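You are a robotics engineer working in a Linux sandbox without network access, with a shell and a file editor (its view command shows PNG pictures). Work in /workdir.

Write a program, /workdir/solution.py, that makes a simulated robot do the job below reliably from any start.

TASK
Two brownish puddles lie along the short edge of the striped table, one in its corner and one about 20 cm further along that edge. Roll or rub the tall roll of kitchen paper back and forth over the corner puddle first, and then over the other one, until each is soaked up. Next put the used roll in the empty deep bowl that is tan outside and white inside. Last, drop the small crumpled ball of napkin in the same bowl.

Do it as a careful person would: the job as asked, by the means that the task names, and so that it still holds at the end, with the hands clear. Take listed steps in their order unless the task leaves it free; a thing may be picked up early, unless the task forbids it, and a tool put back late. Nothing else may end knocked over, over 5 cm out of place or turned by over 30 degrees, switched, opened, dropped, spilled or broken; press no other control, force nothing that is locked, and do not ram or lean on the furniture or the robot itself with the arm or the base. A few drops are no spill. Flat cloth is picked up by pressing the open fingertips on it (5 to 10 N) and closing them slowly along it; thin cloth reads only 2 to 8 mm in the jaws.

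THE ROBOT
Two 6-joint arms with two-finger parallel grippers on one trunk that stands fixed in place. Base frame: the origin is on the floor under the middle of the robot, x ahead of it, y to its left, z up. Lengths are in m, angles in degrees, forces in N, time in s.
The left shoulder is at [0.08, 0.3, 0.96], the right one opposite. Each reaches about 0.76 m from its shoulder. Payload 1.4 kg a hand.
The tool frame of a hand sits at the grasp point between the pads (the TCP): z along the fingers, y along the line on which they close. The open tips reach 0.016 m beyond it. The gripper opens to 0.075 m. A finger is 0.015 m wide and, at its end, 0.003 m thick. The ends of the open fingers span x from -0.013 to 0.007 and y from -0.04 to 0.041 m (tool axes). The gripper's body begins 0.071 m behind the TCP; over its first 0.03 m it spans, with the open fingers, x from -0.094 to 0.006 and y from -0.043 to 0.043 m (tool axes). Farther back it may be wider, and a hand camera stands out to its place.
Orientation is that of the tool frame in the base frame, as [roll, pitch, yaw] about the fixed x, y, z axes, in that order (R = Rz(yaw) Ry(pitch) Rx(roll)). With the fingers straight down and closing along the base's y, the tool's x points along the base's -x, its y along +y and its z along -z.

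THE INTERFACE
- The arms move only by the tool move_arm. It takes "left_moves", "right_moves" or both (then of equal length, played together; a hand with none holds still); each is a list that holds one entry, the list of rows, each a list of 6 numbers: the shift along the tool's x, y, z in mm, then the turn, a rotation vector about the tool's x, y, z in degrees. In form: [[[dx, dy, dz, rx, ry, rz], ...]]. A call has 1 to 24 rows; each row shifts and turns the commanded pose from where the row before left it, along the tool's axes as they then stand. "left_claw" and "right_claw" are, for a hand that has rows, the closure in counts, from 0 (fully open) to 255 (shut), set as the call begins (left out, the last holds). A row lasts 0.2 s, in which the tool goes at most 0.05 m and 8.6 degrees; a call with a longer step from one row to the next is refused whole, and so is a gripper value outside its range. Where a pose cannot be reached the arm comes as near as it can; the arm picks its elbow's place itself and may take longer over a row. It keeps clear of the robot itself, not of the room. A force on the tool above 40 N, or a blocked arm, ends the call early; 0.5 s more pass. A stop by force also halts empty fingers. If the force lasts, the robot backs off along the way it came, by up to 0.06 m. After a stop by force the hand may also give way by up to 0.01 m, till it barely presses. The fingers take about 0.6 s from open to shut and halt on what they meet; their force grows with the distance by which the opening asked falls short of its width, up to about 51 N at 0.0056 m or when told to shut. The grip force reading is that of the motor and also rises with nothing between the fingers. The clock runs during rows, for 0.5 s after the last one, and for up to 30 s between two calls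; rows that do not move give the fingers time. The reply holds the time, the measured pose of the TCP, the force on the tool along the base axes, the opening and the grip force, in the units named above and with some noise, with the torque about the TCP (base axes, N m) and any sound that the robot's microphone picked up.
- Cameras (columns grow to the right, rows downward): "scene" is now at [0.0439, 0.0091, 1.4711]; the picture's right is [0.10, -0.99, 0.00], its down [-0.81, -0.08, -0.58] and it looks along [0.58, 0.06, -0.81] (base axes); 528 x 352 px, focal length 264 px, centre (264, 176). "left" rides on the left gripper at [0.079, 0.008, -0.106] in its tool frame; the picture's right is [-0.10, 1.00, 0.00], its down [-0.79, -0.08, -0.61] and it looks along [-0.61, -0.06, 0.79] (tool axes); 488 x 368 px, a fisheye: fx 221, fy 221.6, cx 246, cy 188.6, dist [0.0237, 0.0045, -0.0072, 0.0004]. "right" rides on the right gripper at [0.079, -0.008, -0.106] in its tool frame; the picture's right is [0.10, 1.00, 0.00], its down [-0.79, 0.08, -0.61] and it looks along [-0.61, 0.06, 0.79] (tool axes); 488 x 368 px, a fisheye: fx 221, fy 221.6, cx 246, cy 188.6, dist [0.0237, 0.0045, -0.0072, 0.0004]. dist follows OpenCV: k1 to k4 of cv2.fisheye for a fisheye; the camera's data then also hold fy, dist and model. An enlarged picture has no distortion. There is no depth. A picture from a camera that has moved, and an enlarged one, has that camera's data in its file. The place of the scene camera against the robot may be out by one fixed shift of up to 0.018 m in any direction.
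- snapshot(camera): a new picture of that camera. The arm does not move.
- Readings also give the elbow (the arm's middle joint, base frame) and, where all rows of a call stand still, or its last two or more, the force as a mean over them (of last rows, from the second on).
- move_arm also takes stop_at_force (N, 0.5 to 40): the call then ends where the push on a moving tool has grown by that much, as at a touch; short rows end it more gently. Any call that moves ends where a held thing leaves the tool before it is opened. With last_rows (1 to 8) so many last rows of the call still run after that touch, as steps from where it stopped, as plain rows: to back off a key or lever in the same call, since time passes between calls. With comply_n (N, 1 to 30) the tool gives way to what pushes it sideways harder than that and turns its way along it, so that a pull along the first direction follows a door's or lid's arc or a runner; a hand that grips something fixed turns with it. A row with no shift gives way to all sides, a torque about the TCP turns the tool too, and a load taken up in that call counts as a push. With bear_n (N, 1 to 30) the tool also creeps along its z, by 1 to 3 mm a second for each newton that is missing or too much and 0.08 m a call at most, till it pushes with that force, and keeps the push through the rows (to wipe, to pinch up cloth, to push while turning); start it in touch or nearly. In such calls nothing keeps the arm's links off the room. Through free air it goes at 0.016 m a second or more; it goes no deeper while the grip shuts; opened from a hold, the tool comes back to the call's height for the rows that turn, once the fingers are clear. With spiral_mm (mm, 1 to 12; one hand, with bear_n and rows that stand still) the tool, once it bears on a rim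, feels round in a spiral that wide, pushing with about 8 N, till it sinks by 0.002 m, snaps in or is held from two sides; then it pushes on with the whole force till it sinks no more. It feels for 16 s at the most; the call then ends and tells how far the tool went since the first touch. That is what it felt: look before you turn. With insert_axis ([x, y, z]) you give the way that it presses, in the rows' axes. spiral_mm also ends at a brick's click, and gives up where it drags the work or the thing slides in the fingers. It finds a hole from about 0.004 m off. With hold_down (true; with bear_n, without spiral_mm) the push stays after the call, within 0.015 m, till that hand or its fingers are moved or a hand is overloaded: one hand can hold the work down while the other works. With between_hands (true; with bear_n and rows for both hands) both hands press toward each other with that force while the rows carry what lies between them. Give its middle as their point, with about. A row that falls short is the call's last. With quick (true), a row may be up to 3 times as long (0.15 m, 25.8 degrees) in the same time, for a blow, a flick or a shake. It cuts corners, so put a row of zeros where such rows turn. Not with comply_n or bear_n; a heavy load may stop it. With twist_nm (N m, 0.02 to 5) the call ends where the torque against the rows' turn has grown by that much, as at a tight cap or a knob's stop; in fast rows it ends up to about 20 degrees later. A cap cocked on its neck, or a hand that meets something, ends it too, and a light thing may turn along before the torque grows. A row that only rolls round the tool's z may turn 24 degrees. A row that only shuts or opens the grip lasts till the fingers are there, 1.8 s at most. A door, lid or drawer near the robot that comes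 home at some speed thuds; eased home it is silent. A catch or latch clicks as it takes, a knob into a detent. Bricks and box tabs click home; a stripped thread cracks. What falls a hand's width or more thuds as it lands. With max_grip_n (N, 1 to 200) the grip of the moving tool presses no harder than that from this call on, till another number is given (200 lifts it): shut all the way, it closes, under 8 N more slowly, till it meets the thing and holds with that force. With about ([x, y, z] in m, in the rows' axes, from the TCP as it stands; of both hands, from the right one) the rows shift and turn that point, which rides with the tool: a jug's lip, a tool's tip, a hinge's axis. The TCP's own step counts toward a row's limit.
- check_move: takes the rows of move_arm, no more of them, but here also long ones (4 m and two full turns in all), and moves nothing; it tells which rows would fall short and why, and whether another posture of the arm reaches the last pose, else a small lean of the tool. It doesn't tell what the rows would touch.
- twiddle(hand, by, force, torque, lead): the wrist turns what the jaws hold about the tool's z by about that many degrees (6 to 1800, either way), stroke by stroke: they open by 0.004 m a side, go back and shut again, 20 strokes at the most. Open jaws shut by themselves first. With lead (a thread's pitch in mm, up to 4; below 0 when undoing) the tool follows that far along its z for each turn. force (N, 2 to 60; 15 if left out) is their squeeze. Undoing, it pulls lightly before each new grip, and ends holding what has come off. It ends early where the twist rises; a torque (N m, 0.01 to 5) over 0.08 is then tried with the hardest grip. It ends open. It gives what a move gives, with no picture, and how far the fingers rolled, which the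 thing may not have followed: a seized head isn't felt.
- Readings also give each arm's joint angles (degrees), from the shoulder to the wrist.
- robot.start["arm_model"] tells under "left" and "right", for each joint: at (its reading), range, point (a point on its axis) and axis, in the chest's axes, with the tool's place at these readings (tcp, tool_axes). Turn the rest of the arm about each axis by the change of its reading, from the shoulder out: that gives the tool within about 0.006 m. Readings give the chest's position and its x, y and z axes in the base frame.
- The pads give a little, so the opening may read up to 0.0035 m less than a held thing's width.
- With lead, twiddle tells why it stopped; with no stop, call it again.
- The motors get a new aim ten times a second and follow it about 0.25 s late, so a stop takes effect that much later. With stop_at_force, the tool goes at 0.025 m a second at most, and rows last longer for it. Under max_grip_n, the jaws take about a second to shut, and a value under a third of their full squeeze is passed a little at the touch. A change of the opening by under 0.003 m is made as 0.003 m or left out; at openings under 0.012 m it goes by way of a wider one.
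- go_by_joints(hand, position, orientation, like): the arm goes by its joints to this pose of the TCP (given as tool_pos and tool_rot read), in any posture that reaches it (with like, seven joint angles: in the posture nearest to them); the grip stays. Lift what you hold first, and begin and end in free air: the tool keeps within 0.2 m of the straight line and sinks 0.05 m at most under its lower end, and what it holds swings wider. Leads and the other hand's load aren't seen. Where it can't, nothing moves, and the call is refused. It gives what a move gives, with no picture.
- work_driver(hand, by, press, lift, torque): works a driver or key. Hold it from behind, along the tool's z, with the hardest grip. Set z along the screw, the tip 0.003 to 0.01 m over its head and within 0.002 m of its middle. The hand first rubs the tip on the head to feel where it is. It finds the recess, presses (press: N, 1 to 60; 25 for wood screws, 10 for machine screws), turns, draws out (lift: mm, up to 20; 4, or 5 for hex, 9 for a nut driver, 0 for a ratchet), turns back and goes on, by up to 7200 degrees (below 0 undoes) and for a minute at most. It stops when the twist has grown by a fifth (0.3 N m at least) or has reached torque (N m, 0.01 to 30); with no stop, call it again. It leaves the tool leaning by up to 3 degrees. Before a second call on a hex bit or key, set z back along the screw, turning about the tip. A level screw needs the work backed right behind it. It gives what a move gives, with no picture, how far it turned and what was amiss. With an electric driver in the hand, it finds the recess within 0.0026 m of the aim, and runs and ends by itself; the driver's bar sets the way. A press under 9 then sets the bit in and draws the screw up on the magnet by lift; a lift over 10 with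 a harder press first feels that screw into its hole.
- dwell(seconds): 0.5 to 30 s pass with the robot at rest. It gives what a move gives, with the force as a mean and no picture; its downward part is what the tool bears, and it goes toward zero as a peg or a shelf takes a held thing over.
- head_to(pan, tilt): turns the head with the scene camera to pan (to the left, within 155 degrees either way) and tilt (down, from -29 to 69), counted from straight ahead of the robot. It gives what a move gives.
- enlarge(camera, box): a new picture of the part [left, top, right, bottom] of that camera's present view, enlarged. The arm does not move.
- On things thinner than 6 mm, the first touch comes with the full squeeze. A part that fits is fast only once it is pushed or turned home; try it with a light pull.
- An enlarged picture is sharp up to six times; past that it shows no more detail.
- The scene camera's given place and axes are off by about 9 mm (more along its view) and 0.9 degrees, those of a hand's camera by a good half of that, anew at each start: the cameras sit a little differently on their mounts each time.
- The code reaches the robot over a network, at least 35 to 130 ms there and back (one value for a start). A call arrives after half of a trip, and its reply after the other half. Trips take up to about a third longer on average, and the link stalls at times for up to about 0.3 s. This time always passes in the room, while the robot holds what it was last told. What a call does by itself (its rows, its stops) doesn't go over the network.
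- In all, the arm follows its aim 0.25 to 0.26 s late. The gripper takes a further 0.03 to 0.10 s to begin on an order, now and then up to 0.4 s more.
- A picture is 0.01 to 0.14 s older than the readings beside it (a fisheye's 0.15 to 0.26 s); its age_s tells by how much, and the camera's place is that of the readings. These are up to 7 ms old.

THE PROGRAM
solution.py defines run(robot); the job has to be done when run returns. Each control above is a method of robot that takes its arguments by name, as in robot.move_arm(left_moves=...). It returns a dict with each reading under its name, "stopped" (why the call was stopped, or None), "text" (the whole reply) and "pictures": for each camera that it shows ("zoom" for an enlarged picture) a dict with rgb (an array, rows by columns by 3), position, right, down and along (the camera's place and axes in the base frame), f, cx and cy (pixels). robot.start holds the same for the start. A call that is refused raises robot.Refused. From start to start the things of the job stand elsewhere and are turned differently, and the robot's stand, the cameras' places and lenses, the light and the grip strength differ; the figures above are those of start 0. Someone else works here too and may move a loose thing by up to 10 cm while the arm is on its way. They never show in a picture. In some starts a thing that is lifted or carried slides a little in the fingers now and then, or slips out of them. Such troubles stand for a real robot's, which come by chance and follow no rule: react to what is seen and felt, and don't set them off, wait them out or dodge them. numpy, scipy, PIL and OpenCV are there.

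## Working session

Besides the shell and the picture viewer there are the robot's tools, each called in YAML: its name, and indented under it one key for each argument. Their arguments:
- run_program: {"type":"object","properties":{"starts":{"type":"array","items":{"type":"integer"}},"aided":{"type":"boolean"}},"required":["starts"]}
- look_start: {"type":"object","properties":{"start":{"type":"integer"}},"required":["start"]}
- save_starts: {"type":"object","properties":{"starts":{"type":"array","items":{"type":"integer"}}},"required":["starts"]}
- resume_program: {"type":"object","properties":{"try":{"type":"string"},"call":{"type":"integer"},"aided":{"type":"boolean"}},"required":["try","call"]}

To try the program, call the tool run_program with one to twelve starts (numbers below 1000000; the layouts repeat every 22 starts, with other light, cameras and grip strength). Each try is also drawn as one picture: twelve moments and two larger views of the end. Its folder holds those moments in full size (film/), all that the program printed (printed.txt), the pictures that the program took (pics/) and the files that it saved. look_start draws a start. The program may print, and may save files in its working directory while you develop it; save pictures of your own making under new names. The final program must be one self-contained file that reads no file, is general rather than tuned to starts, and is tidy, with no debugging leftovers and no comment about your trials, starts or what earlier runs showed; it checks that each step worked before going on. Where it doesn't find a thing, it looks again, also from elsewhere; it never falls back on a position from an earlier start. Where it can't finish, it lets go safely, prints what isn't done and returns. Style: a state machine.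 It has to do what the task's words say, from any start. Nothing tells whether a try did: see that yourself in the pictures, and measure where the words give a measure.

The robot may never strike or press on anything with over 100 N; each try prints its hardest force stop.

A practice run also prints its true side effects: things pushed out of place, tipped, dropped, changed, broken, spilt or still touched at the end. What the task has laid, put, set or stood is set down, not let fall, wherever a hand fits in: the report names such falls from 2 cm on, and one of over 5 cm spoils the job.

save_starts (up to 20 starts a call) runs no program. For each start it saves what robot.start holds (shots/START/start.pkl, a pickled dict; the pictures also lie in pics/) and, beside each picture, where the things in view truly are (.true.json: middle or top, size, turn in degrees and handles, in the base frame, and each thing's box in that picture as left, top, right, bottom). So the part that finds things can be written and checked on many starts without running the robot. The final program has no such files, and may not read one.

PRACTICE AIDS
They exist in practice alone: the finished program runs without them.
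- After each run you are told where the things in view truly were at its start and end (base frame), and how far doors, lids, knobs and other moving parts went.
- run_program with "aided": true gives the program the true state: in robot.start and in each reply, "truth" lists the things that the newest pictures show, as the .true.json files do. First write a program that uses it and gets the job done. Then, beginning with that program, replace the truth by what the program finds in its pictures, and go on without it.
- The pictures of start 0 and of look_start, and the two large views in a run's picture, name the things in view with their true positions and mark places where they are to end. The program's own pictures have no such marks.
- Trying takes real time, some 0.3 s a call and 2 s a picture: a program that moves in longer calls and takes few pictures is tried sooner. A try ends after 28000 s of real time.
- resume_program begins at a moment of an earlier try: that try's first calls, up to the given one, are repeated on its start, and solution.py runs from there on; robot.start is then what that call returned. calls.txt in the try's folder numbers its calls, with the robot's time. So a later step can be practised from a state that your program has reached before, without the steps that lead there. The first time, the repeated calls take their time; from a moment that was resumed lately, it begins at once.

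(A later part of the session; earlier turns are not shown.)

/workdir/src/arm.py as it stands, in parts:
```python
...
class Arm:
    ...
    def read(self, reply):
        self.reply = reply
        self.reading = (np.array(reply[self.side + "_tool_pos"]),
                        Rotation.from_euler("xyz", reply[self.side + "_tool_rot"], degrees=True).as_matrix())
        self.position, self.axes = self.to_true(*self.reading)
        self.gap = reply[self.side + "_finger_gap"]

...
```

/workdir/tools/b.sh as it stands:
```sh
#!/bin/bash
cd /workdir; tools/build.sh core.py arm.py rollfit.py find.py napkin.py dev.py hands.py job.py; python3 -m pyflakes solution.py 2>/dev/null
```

```bash
cd /workdir && cat src/napkin.py src/dev.py src/hands.py
```

```text
def find_napkin(view, centres, solids):
    """The likeliest of these places for the crumpled ball, and how well it fits.

    The ball has the hue of the white stripes, is crinkled, and breaks the coloured stripes."""
    middle = centres.mean(0)
    face = np.array(across(unit(middle - view.origin))) * NAPKIN_RADIUS
    size = np.linalg.norm(view.project(middle + face[0]) - view.project(middle))
    height, width = view.rgb.shape[:2]
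    pixels = grid(np.arange(height), np.arange(width))[:, ::-1].reshape(height, width, 2).astype(np.float32)
    log = np.log(cv2.GaussianBlur(view.rgb, (0, 0), max(size / 20, 0.8)) + 10)
    red, green, blue = np.moveaxis(log, 2, 0)
    hue, free = 2 * green - red - blue, 1 - covered(view, solids)

    cloth = view.project(centres[::3, None] + ring([0.03, 0.06], 6)).reshape(-1, 2)
    cloth = cloth[view.shows(cloth) & (view.colours(cloth, free) > 0.5)]
    if len(cloth) < 50:
        return middle, 0.0
    blues = view.colours(cloth, blue)
    white = cloth[blues >= np.quantile(blues, 0.92)]
    hue, green = (image - np.median(view.colours(white, image)) for image in (hue, green))
    paper = ramp(np.abs(hue + 0.015), 0.1, 0.05) * ramp(green, -1.25, -0.85)

    ground = view.on_level(pixels, TABLE_Z).astype(np.float32)
    farther = [view.project(ground + [reach, 0, 0]) for reach in (-0.11, -0.08, -0.055, 0.055, 0.08, 0.11)]
    weights = [view.colours(at, free) * view.shows(at) for at in farther]
    usual = sum(w * view.colours(at, paper) for w, at in zip(weights, farther)) / np.maximum(sum(weights), 1e-3)
    coloured = ramp(usual, 0.6, 0.3) * (sum(weights) > 0.5)
    along = unit(farther[3] - farther[2] + 1e-6) * max(size / 12, 1)
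    crinkle = ramp(np.abs(view.colours(pixels + along, log) - view.colours(pixels - along, log)).mean(2), 0.02, 0.1)
    crinkle = cv2.GaussianBlur(crinkle, (0, 0), size / 8)
    inner, outer = ring([0.25, 0.55, 0.85], 12)[:, :2] @ face, ring([1.25, 1.55], 20)[:, :2] @ face
    breaks = (mean_at(view, paper, centres, inner, free * coloured, 0.25)
              - mean_at(view, paper, centres, outer, free * coloured, 0.25))
    score = (np.maximum(breaks, 0) * mean_at(view, paper, centres, inner, free, 0.6)
             * ramp(mean_at(view, crinkle, centres, inner, free, 0.6), 0.05, 0.45))
    find_napkin.maps = paper, crinkle, paper*coloured  # DEBUG
    best = centres[np.argmax(score)]
    near = (score >= 0.85 * score.max()) & (np.linalg.norm(centres - best, axis=1) < 0.02)
    return centres[near].mean(0), float(score.max())

import pickle
np.set_printoptions(precision=3, suppress=True, linewidth=200)
KNOWN, KEPT, LAST = {}, [], {}
def truth(robot_reply):
    found = {t['name']: t for t in robot_reply.get('truth', [])}
    KNOWN.update(found)
    return found
def ttrue(job, name, fresh=False):
    truth(job.arm.reply)
    return np.array(KNOWN[name]['centre']) if name in KNOWN else np.full(3, np.nan)
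def terr(job, name, p, fresh=False):
    return ((p - ttrue(job, name))[:2] * 1000).round()
def keep(tag, view, job, *more):
    truth(job.arm.reply)
    d = dict(vars(view)); d['rgb'] = view.rgb.astype(np.uint8); del d['smooth']
    hold = job.hold and (job.hold.centre, job.hold.axis)
    KEPT.append(tag)
    pickle.dump((d, dict(KNOWN), more, dict(bowl=job.bowl, pose=(job.arm.position, job.arm.axes), hold=hold)), open(f'v{len(KEPT):03d}_{tag}.pkl', 'wb'))
def tr(arm, name='kitchen roll'):
    truth(arm.reply); t = KNOWN.get(name)
    if t: print('     true', name[-6:], t['centre'], 'tilt', t['tilt'], 'in hand', ((t['centre']-arm.position)@arm.axes*1000).round(1))
def watch(arm):
    T = truth(arm.reply); now = round(arm.reply['time_s'])
    if arm.reply.get('sound'): print('     ~', now, 'sound', arm.reply['sound'])
    for name, t in T.items():
        held = arm.least_gap > 0 and name == ('kitchen roll' if arm.least_gap > 0.02 else 'crumpled napkin')
        p = (t['centre']-arm.position)@arm.axes if held else np.array(t['centre'])
        if name in LAST and LAST[name][0] == held and np.linalg.norm(p-LAST[name][1]) < (0.005 if held or name == 'enamel bowl' else 0.012): continue
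        if name in LAST and LAST[name][0] == held: print('     ~', now, name[-6:], 'IN HAND' if held else 'moved', (LAST[name][1]*1000).round(), '->', (p*1000).round(), 'tilt', t.get('tilt'), 'gap', arm.gap)
        LAST[name] = held, p
import builtins
_log = open('log.txt', 'w')
def print(*a, **k):
    builtins.print(*a, **k, file=_log, flush=True)


GRIP_PITCH, GRIP_DEPTH = 36, 0.017
PARKED = np.array([0.33, 0.42, 1.08]), tool_frame(25, 50)


def bowl_distance(points, bowl):
    """How far points lie from the bowl's wall."""
    local = np.stack([np.linalg.norm(points[..., :2] - bowl[:2], axis=-1) - BOWL_FOOT_RADIUS,
                      points[..., 2] - TABLE_Z], -1)
    wall = np.array([BOWL_RADIUS - BOWL_FOOT_RADIUS, BOWL_HEIGHT])
    return np.linalg.norm(local - np.clip(local @ wall / (wall @ wall), 0, 1)[..., None] * wall, axis=-1)


def rod_distance(points, centre, axis):
    """How far points lie from a roll's body."""
    along = (points - centre) @ axis
    aside = np.linalg.norm(points - centre - along[..., None] * axis, axis=-1) - ROLL_RADIUS
    beyond = np.abs(along) - HALF_ROLL
    return np.hypot(np.maximum(aside, 0), np.maximum(beyond, 0)) + np.minimum(np.maximum(aside, beyond), 0)


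def roll_frame(yaw, lean=0.0, sway=0.0):
    """Axes of a roll whose top leans back, against yaw, and sways to the right."""
    return turn([0, 0, yaw]) @ turn([0, -lean, 0]) @ turn([sway, 0, 0])


def lowest_of(centre, axis):
    """The height of a roll's lowest edge above the table."""
    return centre[2] - abs(axis[2]) * HALF_ROLL - np.hypot(*axis[:2]) * ROLL_RADIUS - TABLE_Z


def best_of(plans):
    """Of plans that each begin with their merit, the rest of the best one."""
    return max(plans, key=lambda plan: plan[0])[1:]


class Hold:
    """How the roll sits in the hand; its axis points to the held end."""

    def __init__(self, arm, centre, axis):
        self.centre, self.axis = (centre - arm.position) @ arm.axes, axis @ arm.axes

    @property
    def pitch(self):
        """The hand's pitch at which the roll hangs upright."""
        return np.degrees(np.arctan2(-self.axis[2], -self.axis[0]))

    def roll(self, position, axes):
        return position + axes @ self.centre, axes @ self.axis

    def pose(self, place, height, frame):
        """The hand's pose that brings the roll's foot over place, its lowest edge at this height above the table."""
        left = unit(np.array([0.0, 1.0, 0.0]) - self.axis * self.axis[1])
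        axes = frame @ np.array([np.cross(left, self.axis), left, self.axis])
        foot = flat(place) + UP * (TABLE_Z + height + ROLL_RADIUS * np.hypot(*frame[:2, 2]))
        return foot - axes @ (self.centre - self.axis * HALF_ROLL), axes


class Handling:
    """The left arm's moves among the things on the table."""

    def __init__(self, robot):
        self.arm = Arm(robot, "left")
        self.bowl = self.napkin = self.roll = self.hold = None
        self.sightings = []

    def clearance(self, position, axes, ignore=()):
        """The least room between the hand, with the roll if it holds it, and the things around."""
        middles, radii = self.arm.hull(position, axes)
        room = [middles[:, 2] - radii - TABLE_Z + 0.012]
        if self.hold and "roll" not in ignore:
            centre, axis = self.hold.roll(position, axes)
            middles = np.vstack([middles, centre + np.outer(np.linspace(-0.085, 0.085, 7), axis)])
            radii = np.r_[radii, [ROLL_RADIUS + 0.003] * 7]
        if self.roll is not None and "roll" not in ignore:
            room.append(rod_distance(middles, *self.roll) - radii)
        if self.bowl is not None:
            room.append(bowl_distance(middles, self.bowl) - radii)
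        if self.napkin is not None and "napkin" not in ignore:
            room.append(np.linalg.norm(middles - self.napkin, axis=1) - radii - NAPKIN_RADIUS)
        return np.concatenate(room).min()

    def path_room(self, poses):
        """The least room on the straight way through these poses; below 0 also where the arm doesn't reach."""
        room = 1.0
        for (a, a_axes), (b, b_axes) in zip(poses[:-1], poses[1:]):
            swing = turn_of(a_axes.T @ b_axes)
            for share in np.linspace(0, 1, 2 + int(np.linalg.norm(b - a) / 0.02 + np.linalg.norm(swing) / 8))[1:]:
                pose = a + share * (b - a), a_axes @ turn(share * swing)
                room = min(room, self.clearance(*pose), 0.04 + 10 * self.arm.spare(*pose))
                if self.hold:
                    room = min(room, lowest_of(*self.hold.roll(*pose)))
        return room

    def travel(self, position, axes, step=0.025):
        """Goes to a pose by the plainest way that keeps clear of things."""
        start, goal = self.arm.aim, self.within_reach(position, axes)

        def drawn(pose, back, up):
            return self.within_reach(pose[0] - back * level_way(self.arm.heading(pose[0])) + up * UP, pose[1])

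        ways = [[goal]]
        for back, up in ((0, 0.04), (0.05, 0.02), (0.04, 0.08), (0.12, 0.05), (0.08, 0.15), (0.16, 0.15)):
            ways += [[drawn(goal, back, up), goal], [drawn(start, back, up), goal],
                     [drawn(start, back, up), drawn(goal, back, up), goal]]
        wanted = min(0.04, self.path_room([start, start]), self.path_room([goal, goal])) - 0.004
        rooms = []
        for way in ways:
            rooms.append(self.path_room([start] + way))
            if rooms[-1] >= wanted:
                break
        if max(rooms) < max(wanted, 0.01): print('  tight way', round(max(rooms), 3), round(wanted, 3))  # DEBUG
        self.arm.follow(ways[int(np.argmax(rooms))], step=step)

    def within_reach(self, position, axes):
        """The pose, drawn in as far as the arm needs."""
        for _ in range(60):
            if not -1 < self.arm.spare(position, axes) < 0.003:
                break
            position = position - 0.004 * level_way(self.arm.heading(position))
        return position, axes

    def rise(self, height):
        self.arm.move(*self.within_reach(self.arm.position + height * UP, self.arm.axes), step=0.012)

    def sink(self, depth, step=0.004):
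        """Lowers the hand by depth; returns True as soon as it bears on something."""
        arm, stalled = self.arm, 0
        goal = arm.position[2] - depth
        while arm.position[2] > goal + 0.0015:
            before = arm.position[2]
            arm.shift(-step * UP)
            stalled = stalled + 1 if before - arm.position[2] < 0.45 * step else 0
            if stalled == 2:
                return True
        return False

    def close_on(self, least_gap, most_gap):
        """Shuts the fingers; whether they hold something of this width, which is watched from then on."""
        self.arm.grip(255)
        holds = least_gap < self.arm.gap < most_gap
        self.arm.least_gap = least_gap if holds else -1.0
        return holds

    def open_hand(self):
        self.hold, self.arm.least_gap = None, -1.0
        self.arm.grip(0)

    def calibrate(self, centre, axis):
        """Finds the wrist's offsets from sightings of the roll, which stands upright on the table."""
        arm = self.arm
        self.sightings.append((arm.reading, (centre - arm.position) @ arm.axes, axis @ arm.axes))

        def misses(offsets):
            arm.calibrate(*offsets)
            found = []
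            for reading, centre, axis in self.sightings:
                position, axes = arm.to_true(*reading)
                found += [((position + axes @ centre)[2] - STANDING[2]) / 0.002, *np.degrees(axes[:2] @ axis) / 1.5]
            return found

        arm.calibrate(*least_squares(misses, [arm.bend, arm.twist], loss="soft_l1").x)
        return arm.position + arm.axes @ self.sightings[-1][1]

    def study_roll(self):
        """Looks at the standing roll with the hand's camera; False if it isn't where it was thought to be."""
        arm = self.arm
        for distance, height, pitch in ((0.15, 0.07, 35), (0.11, 0.06, 27)):
            centre = self.roll[0]
            yaw = arm.heading(centre)
            distance = min(distance, np.linalg.norm((centre - arm.base)[:2]) - 0.28)
            self.travel(centre - distance * level_way(yaw) + height * UP, tool_frame(yaw, pitch), step=0.03)
            spread, tilt = (0.008, 2) if self.sightings else (0.02, 4)
            centre, axis, quality = fit_roll(arm.look(), centre, UP, arm.position, spread, tilt)
            print('  study', centre, np.degrees(axis[:2]), round(quality, 2))  # DEBUG
            if quality < 0.22:
                return False
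            self.roll = self.calibrate(centre, axis), UP
        return True

    def grip_point(self, top, yaw, pitch, past):
        """Where the fingers hold the roll above its loose sheet, their middle past its axis by so much."""
        angle = np.radians(pitch)
        return top + past * level_way(yaw) + UP * (0.007 / np.cos(angle) - past * np.tan(angle) - GRIP_DEPTH)

    def plan_grip(self):
        """The steepest grip on the standing roll that the arm reaches: yaw, pitch and how far past the axis."""
        top = self.roll[0] + UP * HALF_ROLL
        plans = []
        for aside, pitch, past in grid([0, -12, 12, -24], np.arange(GRIP_PITCH, -17, -2), [0.002, -0.004]):
            yaw = self.arm.heading(top) + aside
            point, axes = self.grip_point(top, yaw, pitch, past), tool_frame(yaw, pitch)
            spare = min(self.arm.spare(point + rise * UP, axes) for rise in (0, 0.03))
            room = self.clearance(point, axes, ["roll"])
            merit = pitch - 0.3 * abs(aside) + 2000 * past + 8000 * (min(spare, 0.002) + min(room, 0.015))
            plans.append((merit, yaw, pitch, past))
        return best_of(plans)

    def grasp_standing_roll(self):
        """Lowers the open fingers round the roll's top under the hand camera's eye and shuts them."""
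        arm = self.arm
        yaw, pitch, past = self.plan_grip()
        axes, ahead = tool_frame(yaw, pitch), level_way(yaw)
        top = self.roll[0] + UP * HALF_ROLL
        print('  plan', round(yaw), pitch, past)  # DEBUG
        self.travel(self.grip_point(top, yaw, pitch, past) - 0.05 * ahead + 0.055 * UP, axes)
        for back in (0.05, 0.0):
            arm.settle(self.grip_point(top, yaw, pitch, past) - back * ahead + 0.04 * UP, axes)
            centre, axis, quality = fit_roll(arm.look(), top - UP * HALF_ROLL, UP, top, 0.004, 1.0)
            top = centre + axis * HALF_ROLL
            print('  near', top, np.degrees(axis[:2]), round(quality, 2))  # DEBUG
            if quality < 0.18:
                return False
        point = self.grip_point(top, yaw, pitch, past)
        arm.shift(point + 0.026 * UP - arm.position, step=0.008)
        arm.trim(point + 0.026 * UP)
        self.sink(0.013)
        arm.trim(flat(point) + UP * arm.position[2])
        self.sink(arm.position[2] - point[2])
        print('  sunk', ((arm.position - point) * 1000).round(1)); tr(arm)  # DEBUG
        if arm.position[2] > point[2] + 0.009 or not self.close_on(0.035, 0.07):
            return False
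        self.hold, self.roll = Hold(arm, top - UP * HALF_ROLL, UP), None
        print('  hold', (self.hold.centre*1000).round(1), arm.gap)  # DEBUG
        return True

    def upright_over(self, place, height):
        return self.hold.pose(place, height, roll_frame(self.arm.heading(place)))

    def lift_roll(self, height=0.07):
        self.rise(height - lowest_of(*self.hold.roll(self.arm.position, self.arm.axes)))

    def touch_down(self, place):
        """Brings the held roll upright onto the table."""
        self.travel(*self.upright_over(place, 0.06))
        self.arm.move(*self.upright_over(place, 0.022), step=0.01)
        return self.sink(0.05)

    def let_roll_go(self):
        self.arm.shift(0.004 * UP)
        self.roll = self.hold.roll(self.arm.position, self.arm.axes)
        self.open_hand()
        self.rise(0.065)

    def rub(self, tracks):
        """Rubs the roll's foot back and forth across the fingers, on tracks given by middle and half length."""
        arm, first = self.arm, tracks[0][0]
        if not self.touch_down(first):
            return False
        frame, height = roll_frame(arm.heading(first)), lowest_of(*self.hold.roll(*arm.aim))
        print('  touched', round(lowest_of(*self.hold.roll(arm.position, arm.axes)), 4), round(height, 4))  # DEBUG
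        for middle, half in tracks:
            ends = [middle + frame[:, 1] * half * side for side in (0, 1, -1, 1, -1, 0)]
            arm.follow([self.hold.pose(self.off_bowl(end), height, frame) for end in ends], step=0.012)
        self.lift_roll()
        return True

    def off_bowl(self, place):
        """The place, moved out to where an upright roll stays clear of the bowl."""
        way = flat(place - self.bowl)
        return place + unit(way) * max(0.0, BOWL_RADIUS + ROLL_RADIUS + 0.012 - np.linalg.norm(way))

    def plan_pinch(self, ball):
        """The room that the arm has to spare when it takes the ball, and its best pose for that."""
        plans = []
        for aside, pitch in grid([0, -15, 15, -30, 30], np.arange(42, 71, 4)):
            axes = tool_frame(self.arm.heading(ball) + aside, pitch)
            point = flat(ball) + UP * (TABLE_Z + 0.026)
            poses = [(point + rise * UP, axes) for rise in (0, 0.04)]
            ignore = ["napkin", "roll"] if self.hold else ["napkin"]
            margin = min(min(self.arm.spare(*pose), self.clearance(*pose, ignore) - 0.008) for pose in poses)
            plans.append((min(margin, 0.012) + 2e-5 * (pitch - 0.5 * abs(aside)), margin, point, axes))
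        return best_of(plans)

    def rake_pose(self, ball, pull, gap, aside):
        """The pose that sets the roll's foot behind the ball, as upright as the reach allows."""
        plans = []
        for lean in range(0, 55, 3):
            frame = roll_frame(self.arm.heading(ball) + aside, lean)
            axis = frame[:, 2]
            normal = unit(pull - UP * (pull @ axis) / axis[2])
            on_axis = ball - normal * (ROLL_RADIUS + NAPKIN_RADIUS + gap)
            foot = on_axis + axis * (TABLE_Z + 0.009 + ROLL_RADIUS * np.hypot(*axis[:2]) - on_axis[2]) / axis[2]
            position, axes = self.hold.pose(foot, 0.009, frame)
            plans.append((min(self.arm.spare(position + 0.03 * UP, axes), 0.004) - 1e-6 * lean, position, axes))
        position, axes = self.within_reach(*best_of(plans))
        while rod_distance(ball, *self.hold.roll(position, axes)) < NAPKIN_RADIUS - 0.004:
            position = position + 0.002 * UP
        return position, axes

    def rake(self, length=0.06):
        """Draws the ball nearer with the roll's foot, by one short pull."""
        arm, ball, plans = self.arm, self.napkin, []
        for veer in (0, 20, 40, 60):
            pull = level_way(arm.heading(ball) + 180 - veer)
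            gain = min(self.plan_pinch(ball + pull * length)[0], 0.012)
            for aside in (0, -15, -30):
                poses = [self.rake_pose(ball + pull * length * share, pull, 0.014 * (share == 0), aside)
                         for share in np.linspace(0, 1, 4)]
                room = min(self.clearance(*pose, ["napkin"]) for pose in poses)
                perch = lowest_of(*self.hold.roll(*poses[0]))
                merit = 3 * min(room, 0.015) + min(room, 0.04) + 0.5 * gain - 2 * perch + 2e-5 * (aside - veer)
                plans.append((merit, poses, pull, (veer, aside, room, perch, gain)))
        poses, pull, info = best_of(plans)
        print('  rake', np.round(info, 3))  # DEBUG
        position, axes = poses[0]
        self.travel(position + 0.06 * UP, axes)
        arm.settle(position + 0.03 * UP, axes)
        arm.shift(-0.02 * UP, step=0.008)
        arm.trim(position)
        for before, after in zip(poses[:-1], poses[1:]):
            arm.move(arm.aim[0] + after[0] - before[0], after[1] @ before[1].T @ arm.aim[1], step=0.006, angle=3)
            arm.trim(after[0], 0.003)
        self.napkin = ball + pull * length
        self.lift_roll(0.075)

    def bowl_way(self):
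        """Poses that lead the roll from above the rim to just above the bowl's floor, leaning as it will rest."""
        yaw, poses = self.arm.heading(self.bowl), []
        for height, short in ((0.16, 0.02), (0.09, 0.015), (0.024, 0.022)):
            for lean in range(20, 50, 2):
                frame = roll_frame(yaw, lean, 14)
                pose = self.hold.pose(self.bowl - short * unit(flat(frame[:, 2])), height, frame)
                if self.arm.spare(*pose) > 0.006:
                    break
            poses.append(pose)
        return poses

    def pinch_napkin(self):
        """From above the ball, lowers the fingers round it and shuts them."""
        arm = self.arm
        _, point, axes = self.plan_pinch(self.napkin)
        arm.settle(*self.within_reach(point + 0.04 * UP, axes))
        arm.shift(-0.018 * UP, step=0.008)
        self.sink(arm.position[2] - point[2])
        arm.trim(point, 0.003)
        tr(arm, 'crumpled napkin')  # DEBUG
        if not self.close_on(0.006, 0.06):
            return False
        self.napkin = None
        self.rise(0.08)
        return True

    def drop_pose(self):
        """The pose from which the ball falls into the freest part of the bowl."""
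        plans = []
        spots = self.bowl + np.vstack([ring([0.03, 0.05], 12)])
        for spot in spots:
            fall = spot + np.outer([0.06, 0.1, 0.14], UP)
            free = min(rod_distance(fall, *self.roll).min(), 0.06)
            for height, pitch in grid([0.17, 0.2, 0.23], np.arange(0, 51, 10)):
                point, axes = spot + height * UP, tool_frame(self.arm.heading(spot), pitch)
                room, spare = self.clearance(point, axes), self.arm.spare(point, axes)
                merit = 10 * min(spare, 0.004) + 3 * min(room, 0.015) + min(room, 0.04) + free - 0.1 * height
                plans.append((merit, point, axes))
        return best_of(plans)
```

```bash
cd /workdir && cat src/job.py; cat tools/lg.sh tools/lib.py tools/mont.py tools/build.sh
```

```text
WORK_LOW, WORK_HIGH = np.array([0.32, -0.4]), np.array([0.92, 0.44])
HEAD_POSES = ((8, 48), (0, 54), (16, 42))
RAKE_RANGE = 0.9


def block(low, high, top):
    return grid([low[0], high[0]], [low[1], high[1]], [TABLE_Z, TABLE_Z + top])


def about(point, reach, top=0.0):
    return block(point[:2] - reach, point[:2] + reach, top)


def box_about(view, points):
    """The part of a picture, of the picture's own shape, that holds these points."""
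    size = np.array(view.rgb.shape[1::-1], float)
    pixels = np.clip(view.project(points), 0, size)
    part = size * np.clip((np.ptp(pixels, axis=0) / size).max(), 1 / 6, 1)
    corner = np.clip((pixels.min(0) + pixels.max(0) - part) / 2, 0, size - part)
    return [int(round(value)) for value in (*corner, *(corner + part))]


def tracks_over(spots):
    """A few short tracks that together pass over these spots."""
    tracks = []
    while len(spots) > 8 and len(tracks) < 5:
        sample = spots[::1 + len(spots) // 300]
        crowds = np.linalg.norm(sample[:, None] - spots, axis=-1) < 0.022
        crowd = crowds[np.argmax(crowds.sum(1))]
        tracks.append((spots[crowd].mean(0), 0.016))
        spots = spots[~crowd]
    return tracks


class Eyes:
    """Enlarged pictures of places on the table."""

    def __init__(self, robot, arm):
        self.robot, self.arm = robot, arm
        self.shift, self.turns, self.whole = np.zeros(3), 0, None

    def turn_head(self):
        pan, tilt = HEAD_POSES[self.turns % len(HEAD_POSES)]
        self.turns += 1
        self.robot.head_to(pan=pan, tilt=tilt)
        self.whole = View(self.robot.snapshot(camera="scene")["pictures"]["scene"])

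    def scene(self, points):
        box = box_about(self.whole, points - self.shift)
        view = View(self.robot.enlarge(camera="scene", box=box)["pictures"]["zoom"])
        view.origin += self.shift
        return view

    def hand(self, whole, points):
        reply = self.robot.enlarge(camera=self.arm.side, box=box_about(whole, points))
        return self.arm.view_of(reply["pictures"]["zoom"], self.arm.reading)


class State(Enum):
    """The job's states; each is handled by the method of its name."""

    SURVEY = "survey"
    CALIBRATE = "calibrate_cameras"
    TAKE_ROLL = "take_roll"
    REGRIP = "regrip"
    RUB = "rub_puddle"
    CHECK_PUDDLE = "check_puddle"
    RAKE = "rake_napkin"
    STOW_ROLL = "stow_roll"
    TAKE_NAPKIN = "take_napkin"
    DROP_NAPKIN = "drop_napkin"
    DONE = "done"
    GIVE_UP = "give_up"


MOST_VISITS = {State.SURVEY: 14, State.RUB: 12, State.CHECK_PUDDLE: 12, State.RAKE: 14}


class Job(Handling):
    """The state machine."""

    def __init__(self, robot):
        super().__init__(robot)
        self.eyes = Eyes(robot, self.arm)
        self.calibrated = False
        self.puddles, self.soaked, self.passes, self.leftovers = None, 0, 0, None
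        self.napkin_near = self.roll_stowed = self.napkin_dropped = False
        self.start_view = self.arm.view_of(robot.start["pictures"]["left"], self.arm.reading)

    def run(self):
        arm = self.arm
        arm.camera_shift = camera_shift([(self.start_view, arm.position, arm.axes)])
        arm.move(arm.position + [-0.035, 0, 0.16], tool_frame(0, 55))
        self.eyes.turn_head()
        state, visits = State.SURVEY, Counter()
        while state not in (State.DONE, State.GIVE_UP):
            visits[state] += 1
            print(state.name, round(arm.reply['time_s']))  # DEBUG
            try:
                state = getattr(self, state.value)() if visits[state] <= MOST_VISITS.get(state, 6) else State.GIVE_UP
            except (Blocked, Lost, arm.robot.Refused) as trouble:
                print('TROUBLE', repr(trouble))  # DEBUG
                state = self.recover(trouble)
        self.finish()

    def next_step(self):
        """The state that takes up the first thing not yet done."""
        if self.roll_stowed:
            return State.DONE if self.napkin_dropped else State.TAKE_NAPKIN
        if not self.hold:
            return State.SURVEY
        if self.hold.pitch < GRIP_PITCH - 12:
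            return State.REGRIP
        if self.soaked < 2:
            return State.RUB
        return State.STOW_ROLL if self.napkin_near else State.RAKE

    def recover(self, trouble):
        """Frees the hand upward after a move that ended early or a thing that slipped away."""
        try:
            self.arm.least_gap = -1.0
            self.arm.resume()
            if isinstance(trouble, Lost) or not self.hold:
                self.open_hand()
            self.rise(0.08)
        except (Blocked, self.arm.robot.Refused):
            return State.GIVE_UP
        return self.next_step()

    def finish(self):
        """Sets down what is still held, draws the hand clear and tells what isn't done."""
        try:
            if self.hold:
                self.touch_down(self.free_place())
                self.let_roll_go()
            self.open_hand()
            self.travel(*PARKED)
        except (Blocked, Lost, self.arm.robot.Refused):
            print("The hand could not be drawn clear.")
        steps = {"the corner puddle is not soaked up": self.soaked > 0,
                 "the second puddle is not soaked up": self.soaked > 1,
                 "the roll is not in the bowl": self.roll_stowed,
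                 "the napkin is not known to be in the bowl": self.napkin_dropped}
        for step, done in steps.items():
            if not done:
                print("Not done:", step)

    def solids(self):
        """What hides parts of the table."""
        rolls = [self.hold.roll(self.arm.position, self.arm.axes) if self.hold else self.roll]
        return ([bowl_solid(self.bowl)] * (self.bowl is not None)
                + [roll_solid(*roll) for roll in rolls if roll is not None])

    def see_roll(self, guess):
        """The upright roll near a guess, as the scene camera sees it closely, or None."""
        view = self.eyes.scene(about(guess, 0.07, ROLL_LENGTH + 0.02))
        centre, axis, quality = fit_roll(view, guess, UP, guess, 0.015, 0.7)
        print('  see roll', centre, round(quality, 2))  # DEBUG
        return centre if quality > 0.2 else None

    def see_bowl(self):
        """Finds the bowl anew, past the hand and what it holds; returns how far it has moved, or None."""
        view = self.eyes.scene(about(self.bowl, 0.21, BOWL_HEIGHT))
        bowl, fit = find_bowl(view, self.bowl[:2] - 0.13, self.bowl[:2] + 0.13, self.arm.solids() + self.solids()[1:])
        print('  see bowl', bowl, round(fit, 2), 'err', terr(self, 'enamel bowl', bowl)); keep('bowl', view, self)  # DEBUG
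        if fit < 0.55:
            return None
        moved, self.bowl = np.linalg.norm(bowl - self.bowl), bowl
        return moved

    def napkin_places(self):
        centres = places(WORK_LOW, WORK_HIGH, 0.005, [TABLE_Z + 0.02])
        return centres[(np.linalg.norm((centres - self.arm.base)[:, :2], axis=1) < RAKE_RANGE)
                       & (np.linalg.norm((centres - self.bowl)[:, :2], axis=1) > BOWL_FOOT_RADIUS + NAPKIN_RADIUS)]

    def spot_napkin(self, view, enlarge, solids):
        """The ball's place, first picked in a wide view and then borne out in an enlarged one, or None."""
        centres = self.napkin_places()
        pixels = view.project(centres)
        centres = centres[view.shows(pixels, 6) & (np.linalg.norm(centres - view.origin, axis=1) < 1.2)]
        for _ in range(2):
            if len(centres) < 100:
                break
            guess, fit = find_napkin(view, centres, solids)
            print('  napkin?', guess, round(fit, 2), 'err', terr(self, 'crumpled napkin', guess)); keep('nap', view, self, solids)  # DEBUG
            if fit < 0.3:
                break
            close = enlarge(about(guess, 0.1))
            ball, fit = find_napkin(close, guess + grid(*[np.arange(-0.03, 0.031, 0.002)] * 2, [0]), solids)
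            print('  napkin!', ball, round(fit, 2), 'err', terr(self, 'crumpled napkin', ball)); keep('napz', close, self, solids)  # DEBUG
            if fit > 0.55:
                return ball
            centres = centres[np.linalg.norm(centres - guess, axis=1) > 0.04]
        return None

    def napkin_by_scene(self):
        view = self.eyes.scene(block(WORK_LOW, WORK_HIGH, 0.05))
        return self.spot_napkin(view, self.eyes.scene, self.solids() + self.arm.solids())

    def napkin_by_hand(self):
        view = self.arm.look()
        return self.spot_napkin(view, lambda points: self.eyes.hand(view, points), self.solids())

    def stand_aside(self):
        """Takes the arm out of the scene camera's way, a held roll staying over the table."""
        self.travel(*(self.upright_over(self.puddles[0], 0.06) if self.hold else PARKED))

    def locate_napkin(self):
        """Looks for the ball with the scene camera, then behind the bowl with the hand's; True if it is found."""
        behind = self.bowl + 0.19 * unit(flat(self.bowl - self.eyes.whole.origin))
        target, self.napkin = behind if self.napkin is None else self.napkin, None
        self.stand_aside()
        self.see_bowl()
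        self.napkin = self.napkin_by_scene()
        for bearing, target in ((-42, target), (-60, behind), (-25, behind)):
            if self.napkin is not None:
                break
            camera = target - 0.3 * level_way(bearing)
            if self.hold:
                yaw = bearing + 38
                self.travel(*self.hold.pose(self.off_bowl(camera + 0.14 * level_way(yaw)), 0.07, roll_frame(yaw)))
            else:
                self.travel(flat(camera + 0.14 * level_way(bearing)) + UP * (TABLE_Z + 0.21), tool_frame(bearing, 55))
            self.napkin = self.napkin_by_hand()
        return self.napkin is not None

    def survey(self):
        """From a parked arm, finds the bowl, the roll, the puddles and, if it shows, the napkin."""
        self.travel(*PARKED, step=0.035)
        view = self.eyes.scene(block(WORK_LOW, WORK_HIGH, ROLL_LENGTH))
        bowl, bowl_fit = find_bowl(view, WORK_LOW, WORK_HIGH)
        guess, roll_fit = find_standing_roll(view, WORK_LOW, WORK_HIGH)
        print('  bowl', bowl, round(bowl_fit, 2), 'err', terr(self, 'enamel bowl', bowl, True), 'roll', guess, round(roll_fit, 2)); keep('survey', view, self)  # DEBUG
        centre = self.see_roll(guess) if roll_fit > 0.7 else None
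        if bowl_fit < 0.6 or centre is None:
            self.eyes.turn_head()
            return State.SURVEY
        self.bowl, self.roll = bowl, (centre, UP)
        self.napkin = self.spot_napkin(view, self.eyes.scene, self.solids())
        if not self.calibrated:
            return State.CALIBRATE
        self.roll = flat(centre) + STANDING, UP
        if self.puddles is None:
            puddles, fit = find_puddles(view, WORK_LOW - 0.06, WORK_HIGH, self.solids())
            print('  puddles', puddles, round(fit, 2), 'rel', [((p - ttrue(self, 'enamel bowl'))[:2] * 1000).round() for p in puddles])  # DEBUG
            if fit < 0.4:
                self.eyes.turn_head()
                return State.SURVEY
            self.puddles = puddles
        return State.TAKE_ROLL

    def calibrate_cameras(self):
        """Ties the wrist's and the scene camera's errors to the standing roll, which must stay put meanwhile."""
        before = self.roll[0]
        if self.study_roll():
            self.travel(*PARKED, step=0.035)
            after = self.see_roll(before)
            if after is not None and np.linalg.norm(flat(after - before)) < 0.015:
                self.eyes.shift += flat(self.roll[0]) + STANDING - (before + after) / 2
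                print('  shift', self.eyes.shift * 1000, 'cal', round(self.arm.bend, 1), round(self.arm.twist, 1))  # DEBUG
                self.calibrated = True
        return State.SURVEY

    def take_roll(self):
        if not self.grasp_standing_roll():
            self.open_hand()
            self.rise(0.06)
            return State.SURVEY
        self.lift_roll()
        return self.next_step()

    def free_place(self):
        """A dry place well inside the table where the roll can stand and be taken again at its best pitch."""
        corner, plans = self.puddles[0], []
        for place in corner + grid(np.arange(0.06, 0.17, 0.01), np.arange(-0.16, -0.02, 0.01), [0]):
            pose = place + UP * (ROLL_LENGTH + 0.03), tool_frame(self.arm.heading(place), GRIP_PITCH)
            room = [min(np.linalg.norm(place - puddle) for puddle in self.puddles) - 0.085, self.arm.spare(*pose),
                    np.linalg.norm(place - self.bowl) - 0.18, corner[1] - place[1] - 0.03]
            if self.napkin is not None:
                room.append(np.linalg.norm(flat(place - self.napkin)) - 0.08)
            plans.append((min(room), place))
        return best_of(plans)[0]

    def regrip(self):
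        """Stands the roll on the table within easy reach, to take it anew."""
        if not self.touch_down(self.free_place()):
            return self.next_step()
        self.let_roll_go()
        self.roll = flat(self.roll[0]) + STANDING, UP
        return State.TAKE_ROLL

    def rub_puddle(self):
        puddle = self.puddles[self.soaked]
        ahead = 0.027 * level_way(self.arm.heading(puddle))
        tracks = [(puddle, 0.028), (puddle + ahead, 0.022), (puddle - ahead, 0.022)]
        self.rub(tracks if self.leftovers is None else tracks_over(self.leftovers))
        self.passes += 1
        return State.CHECK_PUDDLE

    def check_puddle(self):
        """Looks at the rubbed place from over the other one, where the roll neither hides nor shades it."""
        puddle = self.puddles[self.soaked]
        self.travel(*self.upright_over(self.puddles[1 - self.soaked], 0.06))
        view = self.eyes.scene(about(puddle, 0.11))
        self.leftovers, seen = wet_spots(view, puddle, self.solids() + self.arm.solids())
        print('  wet', len(self.leftovers), round(seen, 2), [((t[0]-puddle)[:2]*1000).round() for t in tracks_over(self.leftovers)]); keep('wet', view, self, puddle)  # DEBUG
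        if len(self.leftovers) <= (25 if self.passes < 3 else 250):
            self.soaked, self.passes, self.leftovers = self.soaked + 1, 0, None
        return self.next_step()

    def rake_napkin(self):
        """While the roll is at hand, draws the ball to where the fingers can take it."""
        if not self.locate_napkin() or self.plan_pinch(self.napkin)[0] > 0.008:
            self.napkin_near = True
        else:
            self.rake()
        return self.next_step()

    def stow_roll(self):
        """Sets the roll down in the bowl."""
        arm = self.arm
        self.travel(*self.bowl_way()[0])
        moved = self.see_bowl()
        if moved is None:
            self.stand_aside()
            self.see_bowl()
        if moved is None or moved > 0.015:
            return State.STOW_ROLL
        arm.follow(self.bowl_way(), step=0.012)
        touched = self.sink(0.045)
        print('  in bowl', touched, round(lowest_of(*self.hold.roll(arm.position, arm.axes)), 3)); tr(arm)  # DEBUG
        if not touched or lowest_of(*self.hold.roll(arm.position, arm.axes)) > 0.03:
            self.arm.follow(self.bowl_way()[::-1], step=0.012)
            return State.STOW_ROLL
        self.let_roll_go()
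        self.stand_aside()
        self.see_bowl()
        view = self.eyes.scene(about(self.bowl, 0.14, ROLL_LENGTH))
        centre, axis, fit = find_roll_in_bowl(view, self.bowl, [])
        print('  roll in bowl', centre, axis, round(fit, 2), 'err', terr(self, 'kitchen roll', centre)); keep('stowed', view, self)  # DEBUG
        if fit > 0.7:
            self.roll = centre, axis
        self.roll_stowed = True
        return self.next_step()

    def take_napkin(self):
        if not self.locate_napkin():
            return State.TAKE_NAPKIN
        for _ in range(3):
            margin, point, axes = self.plan_pinch(self.napkin)
            print('  pinch', round(margin, 3), point, np.degrees(np.arcsin(-axes[2, 2])))  # DEBUG
            if margin < -0.004:
                return State.GIVE_UP
            self.travel(point + 0.085 * UP, axes)
            ball = self.napkin_by_hand()
            if ball is None:
                return State.TAKE_NAPKIN
            moved, self.napkin = np.linalg.norm(ball - self.napkin), ball
            if moved < 0.025:
                break
        if self.pinch_napkin():
            return State.DROP_NAPKIN
        self.open_hand()
        self.rise(0.08)
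        return State.TAKE_NAPKIN

    def drop_napkin(self):
        """Lets the ball fall into the bowl beside the roll, and makes sure that it lies there."""
        around = about(self.bowl, 0.12, BOWL_HEIGHT)
        before = self.eyes.scene(around)
        for _ in range(3):
            self.travel(*self.drop_pose())
            if (self.see_bowl() or 0) < 0.02:
                break
        print('  drop', self.arm.position - self.bowl); tr(self.arm, 'crumpled napkin')  # DEBUG
        self.open_hand()
        self.travel(*PARKED)
        after = self.eyes.scene(around)
        print('  crinkled', newly_crinkled(before, after, self.bowl), 'true', ttrue(self, 'crumpled napkin', True) - self.bowl); keep('before', before, self); keep('after', after, self)  # DEBUG
        self.napkin_dropped = newly_crinkled(before, after, self.bowl) > 0.25 or not self.locate_napkin()
        return self.next_step()


def run(robot):
    Job(robot).run()
#!/bin/bash
# lg.sh RUN[_startN] [grep -v pattern]
for d in /workdir/runs/$1*; do [[ $1 == *_start* && $d != */$1 ]] && continue; echo "== ${d##*_start}"; cut -c1-200 $d/log.txt | sed 's/n roll //; s/array//g; s/  */ /g; s/\[ /[/g; s/ \]/]/g; s/\. / /g; s/\.\]/]/g' | grep -vE "${2:-^$}"; done
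import sys,time,pickle,json,glob,os;sys.path.insert(0,'/workdir/tools')
from mont import mont
import numpy as np,cv2
def src(*names): return ''.join(open(f'/workdir/src/{n}.py').read() for n in names)
def pic(path):
    d=json.load(open(path[:-4]+'.json'));d['rgb']=cv2.imread(path)[:,:,::-1].copy();return d
def bgr(v): return np.clip(v.rgb,0,255)[:,:,::-1].astype(np.uint8).copy()
def dots(im,px,c=(0,255,0),r=1):
    for u in np.reshape(px,(-1,2)):
        if np.all(np.abs(u)<5000): cv2.circle(im,(int(u[0]*16),int(u[1]*16)),int(16*r),c,-1,cv2.LINE_AA,4)
    return im
np.set_printoptions(precision=2,suppress=True,linewidth=200)
import cv2,sys,numpy as np,os
def mont(fs,out,cols=3,scale=1.0):
    ims=[]
    for f in fs:
        im=cv2.imread(f) if isinstance(f,str) else f
        im=cv2.resize(im,None,fx=scale,fy=scale,interpolation=cv2.INTER_AREA if scale<1 else cv2.INTER_CUBIC)
        if isinstance(f,str): cv2.putText(im,os.path.basename(f)[:-4],(3,14),0,0.5,(0,255,255),1)
        ims.append(im)
    h=max(i.shape[0] for i in ims);w=max(i.shape[1] for i in ims)
    rows=(len(ims)+cols-1)//cols
    S=np.zeros((rows*h,cols*w,3),np.uint8)
    for k,i in enumerate(ims): S[k//cols*h:k//cols*h+i.shape[0],k%cols*w:k%cols*w+i.shape[1]]=i
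    cv2.imwrite(out,S)
if __name__=='__main__':
    mont(sys.argv[3:],'/workdir/view/m.png',int(sys.argv[1]),float(sys.argv[2]))
#!/bin/bash
cd /workdir/src; cat "$@" > /workdir/solution.py; python3 -m py_compile /workdir/solution.py
```

View /workdir/start0/pics/000_scene.png

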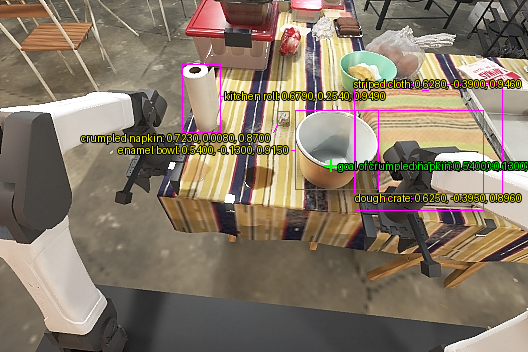

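```bash
cd /workdir && sed -i "s/    for name, t in T.items():\n        held/XX/" src/dev.py && python3 - <<'E'
import re
s=open('/workdir/src/dev.py').read()
s=s.replace("    for name, t in T.items():\n        held","    for name, t in T.items():\n        if name.endswith('el pan'): continue\n        held")
open('/workdir/src/dev.py','w').write(s)
E
tools/b.sh; ls runs | tail -5; cat shots/0/pics/000_scene.true.json | head -c 3000
```

```text
016_start10
016_start11
017_start0
018_start11
018_start2
{"time_s": 0.0, "things": [{"name": "kitchen roll", "centre": [0.679, 0.254, 0.949], "size": [0.068, 0.068, 0.198], "yaw": 12.0, "tilt": 0, "foot_top_z": [0.85, 1.048], "box": [182, 64, 220, 132]}, {"name": "enamel bowl", "centre": [0.54, -0.13, 0.915], "size": [0.2, 0.195, 0.13], "yaw": -90.0, "tilt": 0, "foot_top_z": [0.85, 0.98], "box": [295, 110, 378, 189]}, {"name": "crumpled napkin", "centre": [0.723, 0.008, 0.87], "size": [0.05, 0.04, 0.04], "yaw": -10.0, "tilt": 0, "foot_top_z": [0.85, 0.89], "box": [277, 111, 289, 125]}, {"name": "dough crate", "centre": [0.625, -0.395, 0.896], "size": [0.276, 0.366, 0.092], "yaw": -86.0, "tilt": 0, "foot_top_z": [0.85, 0.942], "box": [355, 110, 483, 210]}, {"name": "dough crate lid", "centre": [0.625, -0.395, 0.945], "size": [0.29, 0.38, 0.006], "yaw": -86.0, "tilt": 0, "foot_top_z": [0.942, 0.948]}, {"name": "striped cloth", "centre": [0.628, -0.39, 0.946], "corners": [[0.843, -0.539, 0.928], [0.816, -0.224, 0.925], [0.397, -0.237, 0.933], [0.433, -0.57, 0.925]], "top_z": 0.951, "own_corners": [[0.397, -0.237, 0.933], [0.433, -0.57, 0.925], [0.843, -0.539, 0.928], [0.814, -0.223, 0.908]], "lies_open": 0.92, "box": [354, 84, 502, 193]}]}
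```

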